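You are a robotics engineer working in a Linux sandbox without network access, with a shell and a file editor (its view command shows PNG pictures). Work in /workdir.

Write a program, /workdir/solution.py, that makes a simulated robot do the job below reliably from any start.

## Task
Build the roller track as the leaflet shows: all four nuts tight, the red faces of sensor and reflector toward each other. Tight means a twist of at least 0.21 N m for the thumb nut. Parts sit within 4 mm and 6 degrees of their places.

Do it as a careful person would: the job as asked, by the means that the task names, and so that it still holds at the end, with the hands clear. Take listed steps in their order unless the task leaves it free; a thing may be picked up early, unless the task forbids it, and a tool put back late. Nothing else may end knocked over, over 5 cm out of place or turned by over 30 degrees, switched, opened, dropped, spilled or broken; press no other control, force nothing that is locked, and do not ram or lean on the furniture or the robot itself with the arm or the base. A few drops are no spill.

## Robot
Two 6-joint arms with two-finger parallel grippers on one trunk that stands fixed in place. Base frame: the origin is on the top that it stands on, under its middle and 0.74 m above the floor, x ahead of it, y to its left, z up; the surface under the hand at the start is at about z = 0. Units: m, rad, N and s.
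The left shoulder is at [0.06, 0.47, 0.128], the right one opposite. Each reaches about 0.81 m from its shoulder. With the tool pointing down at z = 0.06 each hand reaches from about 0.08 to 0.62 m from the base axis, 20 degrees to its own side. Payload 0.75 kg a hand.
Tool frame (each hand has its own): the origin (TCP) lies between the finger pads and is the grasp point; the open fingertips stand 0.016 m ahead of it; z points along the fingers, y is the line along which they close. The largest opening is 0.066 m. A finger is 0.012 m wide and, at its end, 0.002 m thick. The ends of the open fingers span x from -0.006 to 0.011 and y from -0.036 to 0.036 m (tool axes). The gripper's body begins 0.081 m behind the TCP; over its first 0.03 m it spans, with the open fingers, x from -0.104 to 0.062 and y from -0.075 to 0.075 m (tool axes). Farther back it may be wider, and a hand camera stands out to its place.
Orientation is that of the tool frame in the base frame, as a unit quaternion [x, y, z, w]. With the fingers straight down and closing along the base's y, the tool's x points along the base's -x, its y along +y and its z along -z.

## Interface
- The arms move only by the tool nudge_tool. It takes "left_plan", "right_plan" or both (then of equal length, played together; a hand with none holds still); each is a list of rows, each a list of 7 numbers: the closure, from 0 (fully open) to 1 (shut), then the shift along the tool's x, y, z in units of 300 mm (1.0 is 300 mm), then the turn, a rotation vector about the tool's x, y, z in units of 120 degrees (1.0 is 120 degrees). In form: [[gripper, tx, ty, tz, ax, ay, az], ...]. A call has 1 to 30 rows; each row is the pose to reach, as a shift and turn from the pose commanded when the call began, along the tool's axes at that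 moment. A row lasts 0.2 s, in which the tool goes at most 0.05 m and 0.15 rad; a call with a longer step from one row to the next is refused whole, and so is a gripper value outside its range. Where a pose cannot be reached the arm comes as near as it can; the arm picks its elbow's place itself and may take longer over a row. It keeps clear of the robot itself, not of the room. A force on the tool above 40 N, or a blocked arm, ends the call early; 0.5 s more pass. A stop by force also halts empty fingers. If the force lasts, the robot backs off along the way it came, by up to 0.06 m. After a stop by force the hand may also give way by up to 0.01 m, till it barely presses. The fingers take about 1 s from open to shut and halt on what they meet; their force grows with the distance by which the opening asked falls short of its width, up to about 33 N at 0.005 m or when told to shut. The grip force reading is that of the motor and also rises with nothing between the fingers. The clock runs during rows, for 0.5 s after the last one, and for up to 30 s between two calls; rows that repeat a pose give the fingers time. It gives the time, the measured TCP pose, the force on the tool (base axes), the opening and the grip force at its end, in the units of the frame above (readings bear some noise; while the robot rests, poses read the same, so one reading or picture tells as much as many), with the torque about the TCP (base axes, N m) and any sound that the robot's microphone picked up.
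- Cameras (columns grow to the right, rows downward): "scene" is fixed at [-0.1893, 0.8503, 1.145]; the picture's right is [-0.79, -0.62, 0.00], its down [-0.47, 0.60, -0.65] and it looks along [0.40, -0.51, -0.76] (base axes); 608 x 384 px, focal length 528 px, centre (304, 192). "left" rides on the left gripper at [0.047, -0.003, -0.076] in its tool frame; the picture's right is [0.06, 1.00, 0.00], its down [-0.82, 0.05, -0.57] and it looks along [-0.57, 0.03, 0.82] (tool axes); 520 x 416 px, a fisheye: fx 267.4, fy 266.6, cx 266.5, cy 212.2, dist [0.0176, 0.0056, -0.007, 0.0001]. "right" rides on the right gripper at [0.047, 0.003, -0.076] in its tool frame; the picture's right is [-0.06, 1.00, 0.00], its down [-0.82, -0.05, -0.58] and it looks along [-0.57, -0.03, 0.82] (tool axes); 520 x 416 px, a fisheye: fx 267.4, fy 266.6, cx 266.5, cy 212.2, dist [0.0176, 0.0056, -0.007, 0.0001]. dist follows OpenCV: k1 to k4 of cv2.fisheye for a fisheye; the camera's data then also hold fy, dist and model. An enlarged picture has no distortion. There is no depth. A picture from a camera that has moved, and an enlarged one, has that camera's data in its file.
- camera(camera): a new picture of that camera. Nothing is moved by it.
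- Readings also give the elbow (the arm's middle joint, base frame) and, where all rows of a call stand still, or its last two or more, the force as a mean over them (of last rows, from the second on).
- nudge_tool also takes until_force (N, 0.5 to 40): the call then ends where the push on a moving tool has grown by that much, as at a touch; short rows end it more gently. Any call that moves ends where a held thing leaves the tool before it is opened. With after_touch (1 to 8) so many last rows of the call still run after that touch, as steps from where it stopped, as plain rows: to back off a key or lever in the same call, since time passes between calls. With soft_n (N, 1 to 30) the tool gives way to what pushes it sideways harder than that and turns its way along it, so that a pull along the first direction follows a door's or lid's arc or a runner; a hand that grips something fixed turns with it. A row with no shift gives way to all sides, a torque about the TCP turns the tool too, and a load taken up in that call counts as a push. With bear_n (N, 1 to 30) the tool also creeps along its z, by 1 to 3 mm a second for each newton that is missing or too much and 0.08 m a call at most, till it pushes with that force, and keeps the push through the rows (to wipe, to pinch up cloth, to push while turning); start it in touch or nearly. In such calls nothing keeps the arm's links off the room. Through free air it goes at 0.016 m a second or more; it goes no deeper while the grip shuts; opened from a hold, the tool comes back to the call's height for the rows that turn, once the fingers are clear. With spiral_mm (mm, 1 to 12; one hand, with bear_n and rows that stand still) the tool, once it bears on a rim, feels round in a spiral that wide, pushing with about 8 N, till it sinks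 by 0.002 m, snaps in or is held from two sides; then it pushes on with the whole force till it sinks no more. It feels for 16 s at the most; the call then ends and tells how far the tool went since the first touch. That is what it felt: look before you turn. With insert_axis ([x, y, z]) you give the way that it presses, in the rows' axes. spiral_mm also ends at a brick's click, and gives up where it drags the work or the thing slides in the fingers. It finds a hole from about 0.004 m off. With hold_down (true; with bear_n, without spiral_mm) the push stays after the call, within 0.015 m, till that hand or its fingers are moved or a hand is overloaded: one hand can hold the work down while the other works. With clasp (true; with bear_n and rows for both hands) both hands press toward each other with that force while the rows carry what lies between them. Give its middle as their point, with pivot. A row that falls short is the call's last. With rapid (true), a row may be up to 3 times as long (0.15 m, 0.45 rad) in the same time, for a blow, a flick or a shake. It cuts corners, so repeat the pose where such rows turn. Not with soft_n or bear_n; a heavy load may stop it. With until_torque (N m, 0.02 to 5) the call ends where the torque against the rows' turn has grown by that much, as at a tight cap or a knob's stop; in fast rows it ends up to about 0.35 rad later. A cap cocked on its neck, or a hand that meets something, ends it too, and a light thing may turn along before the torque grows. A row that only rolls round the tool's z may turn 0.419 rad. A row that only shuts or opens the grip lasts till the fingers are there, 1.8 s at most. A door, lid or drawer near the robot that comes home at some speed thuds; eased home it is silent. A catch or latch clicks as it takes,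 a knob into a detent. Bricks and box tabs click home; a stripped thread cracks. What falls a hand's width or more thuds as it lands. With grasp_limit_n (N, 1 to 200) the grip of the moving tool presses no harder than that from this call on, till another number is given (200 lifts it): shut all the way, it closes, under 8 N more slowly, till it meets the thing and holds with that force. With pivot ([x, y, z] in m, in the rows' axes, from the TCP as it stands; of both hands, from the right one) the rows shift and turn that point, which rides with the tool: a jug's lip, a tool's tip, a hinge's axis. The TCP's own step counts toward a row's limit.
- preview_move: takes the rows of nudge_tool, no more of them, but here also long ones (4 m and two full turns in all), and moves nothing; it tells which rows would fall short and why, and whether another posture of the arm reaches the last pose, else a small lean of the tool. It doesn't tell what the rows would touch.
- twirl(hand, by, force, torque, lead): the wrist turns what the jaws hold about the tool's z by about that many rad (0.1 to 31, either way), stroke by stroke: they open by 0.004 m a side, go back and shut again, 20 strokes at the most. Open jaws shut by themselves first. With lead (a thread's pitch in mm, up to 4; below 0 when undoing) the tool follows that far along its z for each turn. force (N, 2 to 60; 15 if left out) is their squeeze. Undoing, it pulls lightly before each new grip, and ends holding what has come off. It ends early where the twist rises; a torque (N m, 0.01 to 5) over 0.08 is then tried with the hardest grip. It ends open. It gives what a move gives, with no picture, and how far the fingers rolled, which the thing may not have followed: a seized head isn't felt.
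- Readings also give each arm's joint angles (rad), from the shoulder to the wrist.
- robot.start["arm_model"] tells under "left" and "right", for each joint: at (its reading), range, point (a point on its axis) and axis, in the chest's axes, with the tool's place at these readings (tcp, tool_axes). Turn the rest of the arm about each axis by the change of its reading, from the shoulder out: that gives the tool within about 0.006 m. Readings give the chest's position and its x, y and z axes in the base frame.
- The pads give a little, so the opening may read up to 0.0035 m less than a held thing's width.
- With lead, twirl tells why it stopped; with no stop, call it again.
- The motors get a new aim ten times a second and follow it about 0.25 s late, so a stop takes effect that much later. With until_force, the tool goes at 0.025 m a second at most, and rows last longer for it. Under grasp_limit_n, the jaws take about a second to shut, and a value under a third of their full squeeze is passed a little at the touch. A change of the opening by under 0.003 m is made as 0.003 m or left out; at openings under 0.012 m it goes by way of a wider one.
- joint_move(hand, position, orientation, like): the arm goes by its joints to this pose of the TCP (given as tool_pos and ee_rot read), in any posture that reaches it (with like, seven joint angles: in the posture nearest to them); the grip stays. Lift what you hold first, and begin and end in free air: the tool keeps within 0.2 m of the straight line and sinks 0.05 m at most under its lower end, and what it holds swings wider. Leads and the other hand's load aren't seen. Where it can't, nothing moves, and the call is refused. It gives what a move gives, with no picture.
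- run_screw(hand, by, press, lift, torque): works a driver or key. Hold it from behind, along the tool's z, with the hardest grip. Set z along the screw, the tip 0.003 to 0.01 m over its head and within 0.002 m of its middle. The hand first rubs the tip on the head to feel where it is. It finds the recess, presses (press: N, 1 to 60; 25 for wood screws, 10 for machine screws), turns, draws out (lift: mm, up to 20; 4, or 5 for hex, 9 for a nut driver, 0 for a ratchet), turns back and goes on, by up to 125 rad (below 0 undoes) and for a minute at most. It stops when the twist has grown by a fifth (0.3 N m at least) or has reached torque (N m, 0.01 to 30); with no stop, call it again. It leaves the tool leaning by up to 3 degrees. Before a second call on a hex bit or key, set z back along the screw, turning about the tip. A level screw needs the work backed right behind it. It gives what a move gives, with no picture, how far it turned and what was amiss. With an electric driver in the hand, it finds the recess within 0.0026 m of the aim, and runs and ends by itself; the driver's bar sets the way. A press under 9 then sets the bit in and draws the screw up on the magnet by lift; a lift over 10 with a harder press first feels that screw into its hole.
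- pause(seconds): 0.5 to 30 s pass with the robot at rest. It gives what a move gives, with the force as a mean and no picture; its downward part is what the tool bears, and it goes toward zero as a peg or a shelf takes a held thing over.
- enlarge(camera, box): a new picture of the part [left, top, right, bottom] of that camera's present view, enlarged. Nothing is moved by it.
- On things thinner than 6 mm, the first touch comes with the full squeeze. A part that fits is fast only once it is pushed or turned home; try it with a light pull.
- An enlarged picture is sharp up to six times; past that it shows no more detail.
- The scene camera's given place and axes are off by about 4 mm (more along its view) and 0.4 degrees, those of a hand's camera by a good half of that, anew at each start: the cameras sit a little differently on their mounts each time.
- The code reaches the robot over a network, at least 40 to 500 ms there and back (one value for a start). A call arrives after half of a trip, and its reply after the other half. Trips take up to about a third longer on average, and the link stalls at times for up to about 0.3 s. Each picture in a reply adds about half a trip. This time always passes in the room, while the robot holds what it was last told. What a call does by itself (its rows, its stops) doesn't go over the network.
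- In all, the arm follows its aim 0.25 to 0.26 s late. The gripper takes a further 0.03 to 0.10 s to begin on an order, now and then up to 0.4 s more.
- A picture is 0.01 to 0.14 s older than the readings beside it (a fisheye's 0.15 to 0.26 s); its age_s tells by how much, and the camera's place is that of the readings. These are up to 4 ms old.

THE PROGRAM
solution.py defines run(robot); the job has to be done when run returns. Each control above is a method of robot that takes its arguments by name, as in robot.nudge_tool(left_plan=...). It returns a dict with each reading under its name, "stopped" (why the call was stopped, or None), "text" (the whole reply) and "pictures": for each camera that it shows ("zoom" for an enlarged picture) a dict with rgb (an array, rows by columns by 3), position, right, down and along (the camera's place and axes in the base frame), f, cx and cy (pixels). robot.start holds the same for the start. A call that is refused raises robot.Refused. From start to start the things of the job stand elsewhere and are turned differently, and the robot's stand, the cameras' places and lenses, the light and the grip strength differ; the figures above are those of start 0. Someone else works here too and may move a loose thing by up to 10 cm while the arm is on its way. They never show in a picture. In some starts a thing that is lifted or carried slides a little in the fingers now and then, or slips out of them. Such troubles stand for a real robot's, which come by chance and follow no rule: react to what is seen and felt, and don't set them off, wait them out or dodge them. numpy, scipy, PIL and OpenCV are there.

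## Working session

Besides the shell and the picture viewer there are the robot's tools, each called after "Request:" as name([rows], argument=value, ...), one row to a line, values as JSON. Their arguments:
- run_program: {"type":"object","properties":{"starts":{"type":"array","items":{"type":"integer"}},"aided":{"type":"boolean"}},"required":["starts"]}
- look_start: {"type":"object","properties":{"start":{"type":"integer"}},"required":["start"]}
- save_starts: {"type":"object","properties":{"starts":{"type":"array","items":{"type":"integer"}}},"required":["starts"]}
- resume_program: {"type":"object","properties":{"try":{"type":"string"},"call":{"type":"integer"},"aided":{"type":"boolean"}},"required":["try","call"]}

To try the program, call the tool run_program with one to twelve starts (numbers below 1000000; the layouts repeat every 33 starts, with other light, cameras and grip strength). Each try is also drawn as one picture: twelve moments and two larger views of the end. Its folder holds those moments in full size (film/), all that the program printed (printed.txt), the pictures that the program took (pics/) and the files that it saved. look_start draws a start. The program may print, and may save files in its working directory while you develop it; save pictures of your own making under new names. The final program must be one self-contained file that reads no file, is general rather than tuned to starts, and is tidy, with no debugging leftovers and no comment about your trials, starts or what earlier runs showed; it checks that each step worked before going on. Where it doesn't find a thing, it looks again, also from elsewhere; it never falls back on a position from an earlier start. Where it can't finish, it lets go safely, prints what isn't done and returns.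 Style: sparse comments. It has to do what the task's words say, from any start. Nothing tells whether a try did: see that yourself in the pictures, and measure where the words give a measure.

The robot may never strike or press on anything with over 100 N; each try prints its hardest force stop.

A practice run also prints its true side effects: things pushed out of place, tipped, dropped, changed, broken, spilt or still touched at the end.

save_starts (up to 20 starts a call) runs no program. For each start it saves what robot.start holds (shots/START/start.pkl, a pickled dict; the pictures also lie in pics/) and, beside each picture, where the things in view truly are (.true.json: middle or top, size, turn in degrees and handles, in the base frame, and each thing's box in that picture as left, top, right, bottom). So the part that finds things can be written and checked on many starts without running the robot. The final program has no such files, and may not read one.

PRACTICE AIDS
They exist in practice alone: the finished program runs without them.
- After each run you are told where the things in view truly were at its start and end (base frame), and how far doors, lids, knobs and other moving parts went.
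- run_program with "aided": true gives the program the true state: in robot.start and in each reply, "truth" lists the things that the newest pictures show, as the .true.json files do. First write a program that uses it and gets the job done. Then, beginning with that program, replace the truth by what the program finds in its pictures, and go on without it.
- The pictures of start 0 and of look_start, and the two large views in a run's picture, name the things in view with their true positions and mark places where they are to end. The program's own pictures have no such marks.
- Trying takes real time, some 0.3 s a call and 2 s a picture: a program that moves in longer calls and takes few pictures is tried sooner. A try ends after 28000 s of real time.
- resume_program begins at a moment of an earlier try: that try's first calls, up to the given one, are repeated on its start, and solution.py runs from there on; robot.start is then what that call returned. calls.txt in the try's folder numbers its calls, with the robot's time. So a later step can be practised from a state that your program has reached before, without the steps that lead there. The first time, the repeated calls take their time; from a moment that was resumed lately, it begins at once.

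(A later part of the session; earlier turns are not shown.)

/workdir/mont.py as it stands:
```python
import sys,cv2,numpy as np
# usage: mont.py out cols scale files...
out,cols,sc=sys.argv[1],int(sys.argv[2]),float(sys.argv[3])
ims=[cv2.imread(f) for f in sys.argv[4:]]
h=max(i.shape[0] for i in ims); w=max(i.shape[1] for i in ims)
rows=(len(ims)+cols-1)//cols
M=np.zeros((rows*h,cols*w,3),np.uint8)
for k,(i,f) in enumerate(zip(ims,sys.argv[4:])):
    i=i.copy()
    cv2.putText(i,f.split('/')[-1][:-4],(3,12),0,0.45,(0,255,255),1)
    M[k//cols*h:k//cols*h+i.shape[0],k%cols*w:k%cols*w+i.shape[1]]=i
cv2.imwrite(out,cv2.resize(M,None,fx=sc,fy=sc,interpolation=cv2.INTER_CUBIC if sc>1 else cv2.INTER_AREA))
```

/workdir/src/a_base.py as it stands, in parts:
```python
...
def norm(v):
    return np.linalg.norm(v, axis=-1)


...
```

Request:
run_program(starts=[1,4,5,6,9,17,21,22,30])

```text
start 1: the program ran to its end; ended at 77 s after 50 calls; force stops 0; side effects: none; picture: runs/011_start1/film.png
truly, at the start (base frame, m): slotted rail middle [0.271, 0.139, 0.02], turned -2.0 degrees; guide strip middle [0.351, 0.253, 0.008], turned -2.0 degrees; slotted rail middle [0.363, 0.202, 0.02], turned 5.0 degrees; guide strip middle [0.331, 0.301, 0.008], turned 1.0 degrees; plain roller middle [0.296, -0.468, 0.024], turned -78.0 degrees; plain roller middle [0.27, -0.642, 0.014], turned 111.0 degrees; plain roller middle [0.266, -0.328, 0.024], turned -78.0 degrees; brake roller middle [0.276, -0.375, 0.024], turned -78.0 degrees; plain roller middle [0.35, -0.14, 0.026], turned -12.0 degrees; light sensor middle [0.505, 0.375, 0.038], turned 34.0 degrees; reflector middle [0.554, 0.199, 0.038], turned 177.0 degrees; end stop middle [0.316,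 0.366, 0.031], turned -89.0 degrees; thumb nut middle [0.451, -0.597, 0.009], turned -157.0 degrees; thumb nut middle [0.441, -0.299, 0.009], turned -15.0 degrees; thumb nut middle [0.544, -0.455, 0.009], turned -90.0 degrees; thumb nut middle [0.49, -0.399, 0.009], turned -32.0 degrees
truly, at the end (base frame, m): slotted rail middle [0.271, 0.139, 0.02], turned -2.0 degrees; guide strip middle [0.351, 0.253, 0.008], turned -2.0 degrees; slotted rail middle [0.363, 0.202, 0.02], turned 5.0 degrees; guide strip middle [0.331, 0.301, 0.008], turned 1.0 degrees; plain roller middle [0.296, -0.468, 0.024], turned -78.0 degrees; plain roller middle [0.27, -0.642, 0.014], turned 111.0 degrees; plain roller middle [0.266, -0.328, 0.024], turned -78.0 degrees; brake roller middle [0.276, -0.375, 0.024], turned -78.0 degrees; plain roller middle [0.35, -0.14, 0.026], turned -12.0 degrees; light sensor middle [0.505, 0.375, 0.038], turned 34.0 degrees; reflector middle [0.554, 0.199, 0.038], turned 177.0 degrees; end stop middle [0.316, 0.366, 0.031], turned -89.0 degrees; thumb nut middle [0.451, -0.597, 0.009], turned -157.0 degrees; thumb nut middle [0.441, -0.299, 0.009], turned -15.0 degrees; thumb nut middle [0.544, -0.455, 0.009], turned -90.0 degrees; thumb nut middle [0.49, -0.399, 0.009], turned -32.0 degrees

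start 4: the program ran to its end; ended at 75 s after 48 calls; force stops 0; side effects: none; picture: runs/011_start4/film.png
truly, at the start (base frame, m): slotted rail middle [0.255, 0.174, 0.02], turned -4.0 degrees; guide strip middle [0.209, 0.274, 0.008], turned -8.0 degrees; slotted rail middle [0.505, 0.455, 0.02], turned 3.0 degrees; guide strip middle [0.519, 0.311, 0.008], turned -11.0 degrees; plain roller middle [0.339, -0.054, 0.026], turned -114.0 degrees; plain roller middle [0.298, -0.46, 0.024], turned -90.0 degrees; plain roller middle [0.199, 0.007, 0.026], turned -9.0 degrees; brake roller middle [0.299, -0.316, 0.024], turned -90.0 degrees; plain roller middle [0.58, -0.518, 0.014], turned -21.0 degrees; light sensor middle [0.282, 0.373, 0.038], turned 9.0 degrees; reflector middle [0.489, 0.23, 0.038], turned 153.0 degrees; end stop middle [0.53, 0.395, 0.031], turned 71.0 degrees; thumb nut middle [0.528, -0.319, 0.009], turned -94.0 degrees; thumb nut middle [0.397, -0.577, 0.009], turned 142.0 degrees; thumb nut middle [0.315, -0.58, 0.009], turned 27.0 degrees; thumb nut middle [0.48, -0.406, 0.009], turned 53.0 degrees
truly, at the end (base frame, m): slotted rail middle [0.255, 0.174, 0.02], turned -4.0 degrees; guide strip middle [0.209, 0.274, 0.008], turned -8.0 degrees; slotted rail middle [0.505, 0.455, 0.02], turned 3.0 degrees; guide strip middle [0.519, 0.311, 0.008], turned -11.0 degrees; plain roller middle [0.339, -0.054, 0.026], turned -114.0 degrees; plain roller middle [0.298, -0.46, 0.024], turned -90.0 degrees; plain roller middle [0.199, 0.007, 0.026], turned -9.0 degrees; brake roller middle [0.299, -0.316, 0.024], turned -90.0 degrees; plain roller middle [0.58, -0.518, 0.014], turned -21.0 degrees; light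 sensor middle [0.282, 0.373, 0.038], turned 9.0 degrees; reflector middle [0.489, 0.23, 0.038], turned 153.0 degrees; end stop middle [0.53, 0.395, 0.031], turned 71.0 degrees; thumb nut middle [0.528, -0.319, 0.009], turned -94.0 degrees; thumb nut middle [0.397, -0.577, 0.009], turned 142.0 degrees; thumb nut middle [0.315, -0.58, 0.009], turned 27.0 degrees; thumb nut middle [0.48, -0.406, 0.009], turned 53.0 degrees

start 5: the program ran to its end; ended at 76 s after 48 calls; force stops 0; side effects: none; picture: runs/011_start5/film.png
truly, at the start (base frame, m): slotted rail middle [0.357, 0.042, 0.02], turned 4.0 degrees; guide strip middle [0.36, 0.179, 0.008], turned -178.0 degrees; slotted rail middle [0.393, 0.102, 0.02], turned -2.0 degrees; guide strip middle [0.197, 0.273, 0.008], turned -11.0 degrees; plain roller middle [0.308, -0.558, 0.024], turned -97.0 degrees; plain roller middle [0.309, -0.712, 0.014], turned 66.0 degrees; plain roller middle [0.275, -0.128, 0.026], turned 123.0 degrees; brake roller middle [0.319, -0.463, 0.024], turned -97.0 degrees; plain roller middle [0.367, -0.266, 0.026], turned 103.0 degrees; light sensor middle [0.38, 0.271, 0.038], turned -107.0 degrees; reflector middle [0.657, 0.197, 0.038], turned 87.0 degrees; end stop middle [0.479, 0.275, 0.031], turned 141.0 degrees; thumb nut middle [0.524, -0.469, 0.009], turned -173.0 degrees; thumb nut middle [0.485, -0.615, 0.009], turned 125.0 degrees; thumb nut middle [0.585, -0.474, 0.009], turned 60.0 degrees; thumb nut middle [0.65, -0.555, 0.009], turned 57.0 degrees
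truly, at the end (base frame, m): slotted rail middle [0.357, 0.042, 0.02], turned 4.0 degrees; guide strip middle [0.36, 0.179, 0.008], turned -178.0 degrees; slotted rail middle [0.393, 0.102, 0.02], turned -2.0 degrees; guide strip middle [0.197, 0.273, 0.008], turned -11.0 degrees; plain roller middle [0.308, -0.558, 0.024], turned -97.0 degrees; plain roller middle [0.309, -0.712, 0.014], turned 66.0 degrees; plain roller middle [0.275, -0.128, 0.026], turned 123.0 degrees; brake roller middle [0.319, -0.463, 0.024], turned -97.0 degrees; plain roller middle [0.367, -0.266, 0.026], turned 103.0 degrees; light sensor middle [0.38, 0.271, 0.038], turned -107.0 degrees; reflector middle [0.657, 0.197, 0.038], turned 87.0 degrees; end stop middle [0.479, 0.275, 0.031], turned 141.0 degrees; thumb nut middle [0.524, -0.469, 0.009], turned -173.0 degrees; thumb nut middle [0.485, -0.615, 0.009], turned 125.0 degrees; thumb nut middle [0.585, -0.474, 0.009], turned 60.0 degrees; thumb nut middle [0.65, -0.555, 0.009], turned 57.0 degrees

start 6: the program ran to its end; ended at 74 s after 48 calls; force stops 0; side effects: none; picture: runs/011_start6/film.png
truly, at the start (base frame, m): slotted rail middle [0.354, 0.154, 0.02], turned 0.0 degrees; guide strip middle [0.402, 0.242, 0.008], turned 1.0 degrees; slotted rail middle [0.444, 0.203, 0.02], turned -179.0 degrees; guide strip middle [0.372, 0.287, 0.008], turned -1.0 degrees; plain roller middle [0.3, -0.452, 0.024], turned -93.0 degrees; plain roller middle [0.232, -0.615, 0.014], turned 82.0 degrees; plain roller middle [0.595, -0.376, 0.014], turned -87.0 degrees; brake roller middle [0.305, -0.356, 0.024], turned -93.0 degrees; plain roller middle [0.302, -0.404, 0.024], turned -93.0 degrees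; light sensor middle [0.497, 0.369, 0.038], turned -102.0 degrees; reflector middle [0.403, 0.379, 0.038], turned -139.0 degrees; end stop middle [0.316, 0.357, 0.031], turned 71.0 degrees; thumb nut middle [0.607, -0.469, 0.009], turned -127.0 degrees; thumb nut middle [0.477, -0.222, 0.009], turned -97.0 degrees; thumb nut middle [0.507, -0.441, 0.009], turned -5.0 degrees; roller cradle middle [0.302, -0.404, 0.014], turned -93.0 degrees
truly, at the end (base frame, m): slotted rail middle [0.354, 0.154, 0.02], turned 0.0 degrees; guide strip middle [0.402, 0.242, 0.008], turned 1.0 degrees; slotted rail middle [0.444, 0.203, 0.02], turned -179.0 degrees; guide strip middle [0.372, 0.287, 0.008], turned -1.0 degrees; plain roller middle [0.3, -0.452, 0.024], turned -93.0 degrees; plain roller middle [0.232, -0.615, 0.014], turned 82.0 degrees; plain roller middle [0.595, -0.376, 0.014], turned -87.0 degrees; brake roller middle [0.305, -0.356, 0.024], turned -93.0 degrees; plain roller middle [0.302, -0.404, 0.024], turned -93.0 degrees; light sensor middle [0.497, 0.369, 0.038], turned -102.0 degrees; reflector middle [0.403, 0.379, 0.038], turned -139.0 degrees; end stop middle [0.316, 0.357, 0.031], turned 71.0 degrees; thumb nut middle [0.607, -0.469, 0.009], turned -127.0 degrees; thumb nut middle [0.477, -0.222, 0.009], turned -97.0 degrees; thumb nut middle [0.529, -0.507, 0.009], turned 78.0 degrees; thumb nut middle [0.507, -0.441, 0.009], turned -5.0 degrees

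start 9: the program ran to its end; ended at 78 s after 49 calls; force stops 0; side effects: none; picture: runs/011_start9/film.png
truly, at the start (base frame, m): slotted rail middle [0.124, -0.219, 0.02], turned 52.0 degrees; guide strip middle [0.326, 0.045, 0.008], turned 3.0 degrees; slotted rail middle [0.412, -0.005, 0.02], turned -2.0 degrees; guide strip middle [0.382, 0.096, 0.008], turned 0.0 degrees; plain roller middle [0.333, -0.676, 0.024], turned -90.0 degrees; plain roller middle [0.333, -0.724, 0.024], turned -90.0 degrees; plain roller middle [0.333, -0.532, 0.024], turned -90.0 degrees; brake roller middle [0.333, -0.58, 0.024], turned -90.0 degrees; plain roller middle [0.373, -0.418, 0.026], turned 146.0 degrees; light sensor middle [0.379, 0.152, 0.038], turned 14.0 degrees; reflector middle [0.698, 0.056, 0.038], turned 49.0 degrees; end stop middle [0.128, 0.159, 0.031], turned -122.0 degrees; thumb nut middle [0.206, -0.398, 0.009], turned -106.0 degrees; thumb nut middle [0.417, -0.809, 0.009], turned 62.0 degrees; thumb nut middle [0.556, -0.705, 0.009], turned -124.0 degrees; thumb nut middle [0.492, -0.605, 0.009], turned -99.0 degrees
truly, at the end (base frame, m): slotted rail middle [0.124, -0.219, 0.02], turned 52.0 degrees; guide strip middle [0.326, 0.045, 0.008], turned 3.0 degrees; slotted rail middle [0.412, -0.005, 0.02], turned -2.0 degrees; guide strip middle [0.382, 0.096, 0.008], turned 0.0 degrees; plain roller middle [0.333, -0.676, 0.024], turned -90.0 degrees; plain roller middle [0.333, -0.724, 0.024], turned -90.0 degrees; plain roller middle [0.333, -0.532, 0.024], turned -90.0 degrees; brake roller middle [0.333, -0.58, 0.024], turned -90.0 degrees; plain roller middle [0.373, -0.418, 0.026], turned 146.0 degrees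; light sensor middle [0.379, 0.152, 0.038], turned 14.0 degrees; reflector middle [0.698, 0.056, 0.038], turned 49.0 degrees; end stop middle [0.128, 0.159, 0.031], turned -122.0 degrees; thumb nut middle [0.206, -0.398, 0.009], turned -106.0 degrees; thumb nut middle [0.417, -0.809, 0.009], turned 62.0 degrees; thumb nut middle [0.556, -0.705, 0.009], turned -124.0 degrees; thumb nut middle [0.492, -0.605, 0.009], turned -99.0 degrees

start 17: the program ran to its end; ended at 84 s after 49 calls; force stops 2, the hardest at 40 N; side effects: none; picture: runs/011_start17/film.png
truly, at the start (base frame, m): slotted rail middle [0.346, 0.267, 0.02], turned 0.0 degrees; guide strip middle [0.345, 0.391, 0.008], turned 2.0 degrees; slotted rail middle [0.49, 0.33, 0.02], turned 10.0 degrees; guide strip middle [0.39, 0.45, 0.008], turned -2.0 degrees; plain roller middle [0.323, -0.318, 0.024], turned -89.0 degrees; plain roller middle [0.323, -0.366, 0.024], turned -89.0 degrees; plain roller middle [0.322, 0.049, 0.026], turned -122.0 degrees; brake roller middle [0.409, -0.457, 0.014], turned 93.0 degrees; plain roller middle [0.357, -0.208, 0.02], turned -28.0 degrees; light sensor middle [0.615, 0.404, 0.038], turned 82.0 degrees; reflector middle [0.624, 0.468, 0.038], turned 10.0 degrees; end stop middle [0.437, 0.53, 0.031], turned 47.0 degrees; thumb nut middle [0.481, -0.251, 0.009], turned -155.0 degrees; thumb nut middle [0.476, 0.152, 0.009], turned 162.0 degrees; thumb nut middle [0.561, -0.296, 0.009], turned -76.0 degrees; thumb nut middle [0.541, -0.217, 0.009], turned -138.0 degrees
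truly, at the end (base frame, m): slotted rail middle [0.346, 0.267, 0.02], turned 0.0 degrees; guide strip middle [0.345, 0.391, 0.008], turned 2.0 degrees; slotted rail middle [0.49, 0.33, 0.02], turned 10.0 degrees; guide strip middle [0.39, 0.45, 0.008], turned -2.0 degrees; plain roller middle [0.323, -0.318, 0.024], turned -89.0 degrees; plain roller middle [0.323, -0.366, 0.024], turned -89.0 degrees; plain roller middle [0.322, 0.049, 0.026], turned -122.0 degrees; brake roller middle [0.409, -0.457, 0.014], turned 93.0 degrees; plain roller middle [0.357, -0.208, 0.02], turned -28.0 degrees; light sensor middle [0.615, 0.404, 0.038], turned 82.0 degrees; reflector middle [0.624, 0.468, 0.038], turned 10.0 degrees; end stop middle [0.437, 0.53, 0.031], turned 47.0 degrees; thumb nut middle [0.481, -0.251, 0.009], turned -155.0 degrees; thumb nut middle [0.476, 0.152, 0.009], turned 162.0 degrees; thumb nut middle [0.561, -0.296, 0.009], turned -76.0 degrees; thumb nut middle [0.541, -0.217, 0.009], turned -138.0 degrees
stopped stopped in row 4 (right hand): the force on the tool passed its limit at 40 N (the readings are from after the stop); the commanded pose is now the measured one
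stopped stopped in row 4 (right hand): the force on the tool passed its limit at 40 N (the readings are from after the stop); the commanded pose is now the measured one

start 21: the program ran to its end; ended at 76 s after 50 calls; force stops 0; side effects: none; picture: runs/011_start21/film.png
truly, at the start (base frame, m): slotted rail middle [0.594, 0.26, 0.02], turned 65.0 degrees; guide strip middle [0.24, 0.186, 0.008], turned 173.0 degrees; slotted rail middle [0.284, 0.045, 0.02], turned 29.0 degrees; guide strip middle [0.342, 0.311, 0.008], turned -178.0 degrees; plain roller middle [0.304, -0.289, 0.026], turned -149.0 degrees; plain roller middle [0.183, -0.659, 0.018], turned -88.0 degrees; plain roller middle [0.32, -0.465, 0.024], turned -114.0 degrees; brake roller middle [0.406, -0.167, 0.026], turned 4.0 degrees; plain roller middle [0.281, -0.553, 0.024], turned -114.0 degrees; light sensor middle [0.498, 0.096, 0.038], turned 4.0 degrees; reflector middle [0.457, 0.205, 0.038], turned 145.0 degrees; end stop middle [0.238, 0.25, 0.031], turned -77.0 degrees; thumb nut middle [0.466, -0.485, 0.009], turned 25.0 degrees; thumb nut middle [0.622, -0.516, 0.009], turned -52.0 degrees; thumb nut middle [0.557, -0.535, 0.009], turned -152.0 degrees; thumb nut middle [0.531, -0.649, 0.009], turned 158.0 degrees
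truly, at the end (base frame, m): slotted rail middle [0.594, 0.26, 0.02], turned 65.0 degrees; guide strip middle [0.24, 0.186, 0.008], turned 173.0 degrees; slotted rail middle [0.284, 0.045, 0.02], turned 29.0 degrees; guide strip middle [0.342, 0.311, 0.008], turned -178.0 degrees; plain roller middle [0.304, -0.289, 0.026], turned -149.0 degrees; plain roller middle [0.183, -0.659, 0.018], turned -88.0 degrees; plain roller middle [0.32, -0.465, 0.024], turned -114.0 degrees; brake roller middle [0.406, -0.167, 0.026], turned 4.0 degrees; plain roller middle [0.281, -0.553, 0.024], turned -114.0 degrees; light sensor middle [0.498, 0.096, 0.038], turned 4.0 degrees; reflector middle [0.457, 0.205, 0.038], turned 145.0 degrees; end stop middle [0.238, 0.25, 0.031], turned -77.0 degrees; thumb nut middle [0.466, -0.485, 0.009], turned 25.0 degrees; thumb nut middle [0.622, -0.516, 0.009], turned -52.0 degrees; thumb nut middle [0.557, -0.535, 0.009], turned -152.0 degrees; thumb nut middle [0.531, -0.649, 0.009], turned 158.0 degrees

start 22: the program ran to its end; ended at 74 s after 50 calls; force stops 2, the hardest at 40 N; side effects: none; picture: runs/011_start22/film.png
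truly, at the start (base frame, m): slotted rail middle [0.372, 0.287, 0.02], turned 171.0 degrees; guide strip middle [0.381, 0.413, 0.008], turned -179.0 degrees; slotted rail middle [0.383, 0.358, 0.02], turned -4.0 degrees; guide strip middle [0.423, 0.462, 0.008], turned -4.0 degrees; plain roller middle [0.381, -0.246, 0.02], turned -5.0 degrees; plain roller middle [0.333, -0.374, 0.024], turned -90.0 degrees; plain roller middle [0.482, -0.093, 0.014], turned -3.0 degrees; brake roller middle [0.368, -0.462, 0.014], turned -73.0 degrees; plain roller middle [0.345, 0.037, 0.026], turned 108.0 degrees; light sensor middle [0.479, 0.211, 0.038], turned 129.0 degrees; reflector middle [0.168, 0.562, 0.038], turned -92.0 degrees; end stop middle [0.647, 0.52, 0.031], turned -59.0 degrees; thumb nut middle [0.562, -0.392, 0.009], turned -96.0 degrees; thumb nut middle [0.528, -0.327, 0.009], turned 53.0 degrees; thumb nut middle [0.197, -0.104, 0.009], turned 171.0 degrees; thumb nut middle [0.482, -0.235, 0.009], turned -21.0 degrees
truly, at the end (base frame, m): slotted rail middle [0.372, 0.287, 0.02], turned 171.0 degrees; guide strip middle [0.381, 0.413, 0.008], turned -179.0 degrees; slotted rail middle [0.383, 0.358, 0.02], turned -4.0 degrees; guide strip middle [0.423, 0.462, 0.008], turned -4.0 degrees; plain roller middle [0.381, -0.246, 0.02], turned -5.0 degrees; plain roller middle [0.333, -0.374, 0.024], turned -90.0 degrees; plain roller middle [0.482, -0.093, 0.014], turned -3.0 degrees; brake roller middle [0.368, -0.462, 0.014], turned -73.0 degrees; plain roller middle [0.345, 0.037, 0.026], turned 108.0 degrees; light sensor middle [0.479, 0.211, 0.038], turned 129.0 degrees; reflector middle [0.168, 0.562, 0.038], turned -92.0 degrees; end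 stop middle [0.647, 0.52, 0.031], turned -59.0 degrees; thumb nut middle [0.562, -0.392, 0.009], turned -96.0 degrees; thumb nut middle [0.528, -0.327, 0.009], turned 53.0 degrees; thumb nut middle [0.197, -0.104, 0.009], turned 171.0 degrees; thumb nut middle [0.482, -0.235, 0.009], turned -21.0 degrees
stopped stopped in row 4 (right hand): the force on the tool passed its limit at 40 N (the readings are from after the stop); the commanded pose is now the measured one
stopped stopped in row 4 (right hand): the force on the tool passed its limit at 40 N (the readings are from after the stop); the commanded pose is now the measured one

start 30: the program ran to its end; ended at 75 s after 48 calls; force stops 0; side effects: none; picture: runs/011_start30/film.png
truly, at the start (base frame, m): slotted rail middle [0.231, 0.068, 0.02], turned -88.0 degrees; guide strip middle [0.547, 0.413, 0.008], turned 89.0 degrees; slotted rail middle [0.366, 0.246, 0.02], turned 0.0 degrees; guide strip middle [0.376, 0.344, 0.008], turned 3.0 degrees; plain roller middle [0.486, -0.435, 0.014], turned -2.0 degrees; plain roller middle [0.341, -0.457, 0.024], turned -95.0 degrees; plain roller middle [0.357, -0.266, 0.024], turned -95.0 degrees; brake roller middle [0.353, -0.314, 0.024], turned -95.0 degrees; plain roller middle [0.361, -0.129, 0.026], turned -62.0 degrees; light sensor middle [0.314, 0.196, 0.038], turned 13.0 degrees; reflector middle [0.431, 0.168, 0.038], turned 63.0 degrees; end stop middle [0.376, 0.407, 0.031], turned -72.0 degrees; thumb nut middle [0.57, -0.383, 0.009], turned -80.0 degrees; thumb nut middle [0.295, -0.539, 0.009], turned -156.0 degrees; thumb nut middle [0.476, -0.586, 0.009], turned -94.0 degrees; thumb nut middle [0.57, -0.304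, 0.009], turned 115.0 degrees
truly, at the end (base frame, m): slotted rail middle [0.231, 0.068, 0.02], turned -88.0 degrees; guide strip middle [0.547, 0.413, 0.008], turned 89.0 degrees; slotted rail middle [0.366, 0.246, 0.02], turned 0.0 degrees; guide strip middle [0.376, 0.344, 0.008], turned 3.0 degrees; plain roller middle [0.486, -0.435, 0.014], turned -2.0 degrees; plain roller middle [0.341, -0.457, 0.024], turned -95.0 degrees; plain roller middle [0.357, -0.266, 0.024], turned -95.0 degrees; brake roller middle [0.353, -0.314, 0.024], turned -95.0 degrees; plain roller middle [0.361, -0.129, 0.026], turned -62.0 degrees; light sensor middle [0.314, 0.196, 0.038], turned 13.0 degrees; reflector middle [0.431, 0.168, 0.038], turned 63.0 degrees; end stop middle [0.376, 0.407, 0.031], turned -72.0 degrees; thumb nut middle [0.57, -0.383, 0.009], turned -80.0 degrees; thumb nut middle [0.476, -0.586, 0.009], turned -94.0 degrees; thumb nut middle [0.57, -0.304, 0.009], turned 115.0 degrees; lip balm tub middle [0.284, 0.528, 0.042], turned -99.0 degrees
```

```bash
cd /workdir; python3 - <<E
import pickle,numpy as np,glob
np.set_printoptions(suppress=True,linewidth=170,precision=1)
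for f in sorted(glob.glob('runs/011*/log.pkl')):
  L=pickle.load(open(f,'rb'))
  print(f,len(L),*[np.linalg.norm(l[5][:,:2],axis=-1)*1000 for l in L if len(l[5])>1])
E
```

```text
runs/011_start1/log.pkl 20 [2.7 0.9 2.1 0.8 0.2] [1.2 1.3 0.6 0.4 0.3]
runs/011_start17/log.pkl 20 [1.1 0.7 0.5 0.5 0.5] [1.3 1.1 2.  0.1 0.1]
runs/011_start21/log.pkl 20 [1.8 0.1 1.6 1.8 0.3] [0.9 0.7 0.6 1.1 0.6]
runs/011_start22/log.pkl 20 [1.5 1.  1.2 0.8 0.5] [2.2 1.1 0.9 0.8 0.8]
runs/011_start30/log.pkl 20 [2.9 0.4 1.7 0.9 0.7] [0.9 0.9 0.2 0.2 0.2]
runs/011_start4/log.pkl 20 [1.6 0.3 0.1 0.1 0.1] [1.9 1.3 1.9 1.6 0.4]
runs/011_start5/log.pkl 20 [1.2 0.4 0.5 0.5 0.5] [1.7 0.9 0.5 1.  0.7]
runs/011_start6/log.pkl 20 [0.7 0.7 0.8 1.3 1.6] [1.8 0.6 0.2 0.2 0.2]
runs/011_start9/log.pkl 20 [1.  0.4 1.1 1.  1.1] [1.5 0.3 0.1 0.4 0.4]
```

```bash
cd /workdir
cat runs/011_start17/calls.txt | sed -n '1,3p;23,33p'; python3 - <<E
import pickle,numpy as np
for s in (17,22):
  for l in pickle.load(open(f'runs/011_start{s}/log.pkl','rb'))[10:14]: print(l[2][:3,3],np.round(l[5][0]*1000))
E
ls runs/011_start17/film; python3 mont.py v/a.png 3 1 runs/011_start17/film/0[78]*.png  $(ls runs/011_start17/pics/*right.png | sed -n '2,4p') runs/011_start22/pics/000_scene.png
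```

```text
1 5.5 s nudge_tool
2 8.4 s nudge_tool
3 8.7 s camera
23 41.8 s nudge_tool
24 43.1 s nudge_tool
25 43.4 s camera
26 48.8 s nudge_tool
27 50.2 s nudge_tool
28 50.4 s camera
29 52.0 s nudge_tool
30 52.2 s camera
31 53.7 s nudge_tool
32 53.9 s camera
33 57.8 s nudge_tool
[ 0.1986 -0.521   0.2997] [ 1. -1.  0.  8.  0.  4.]
[ 0.2389 -0.522   0.3088] [131.  -2.  -9.  -6.   8.  24.]
[ 0.2663 -0.5219  0.3175] [232.  -2. -28.  -8.  94.  42.]
[ 0.4207 -0.24    0.2888] [-0. -0.  1.  3.  5.  6.]
[ 0.2006 -0.5211  0.3014] [-1. -1. -1.  2. -2.  2.]
[ 0.2378 -0.5233  0.3089] [132.  -3.  -9.  -2.  -2.  10.]
[ 0.2626 -0.5225  0.3172] [236.  -3. -28.  -7.  79.  22.]
[ 0.4191 -0.2393  0.29  ] [ 1.  1. -0.  0. -3.  0.]
00_0s.png
01_6s.png
02_11s.png
03_26s.png
04_34s.png
05_39s.png
06_49s.png
07_54s.png
08_60s.png
09_75s.png
10_80s.png
11_84s.png
```

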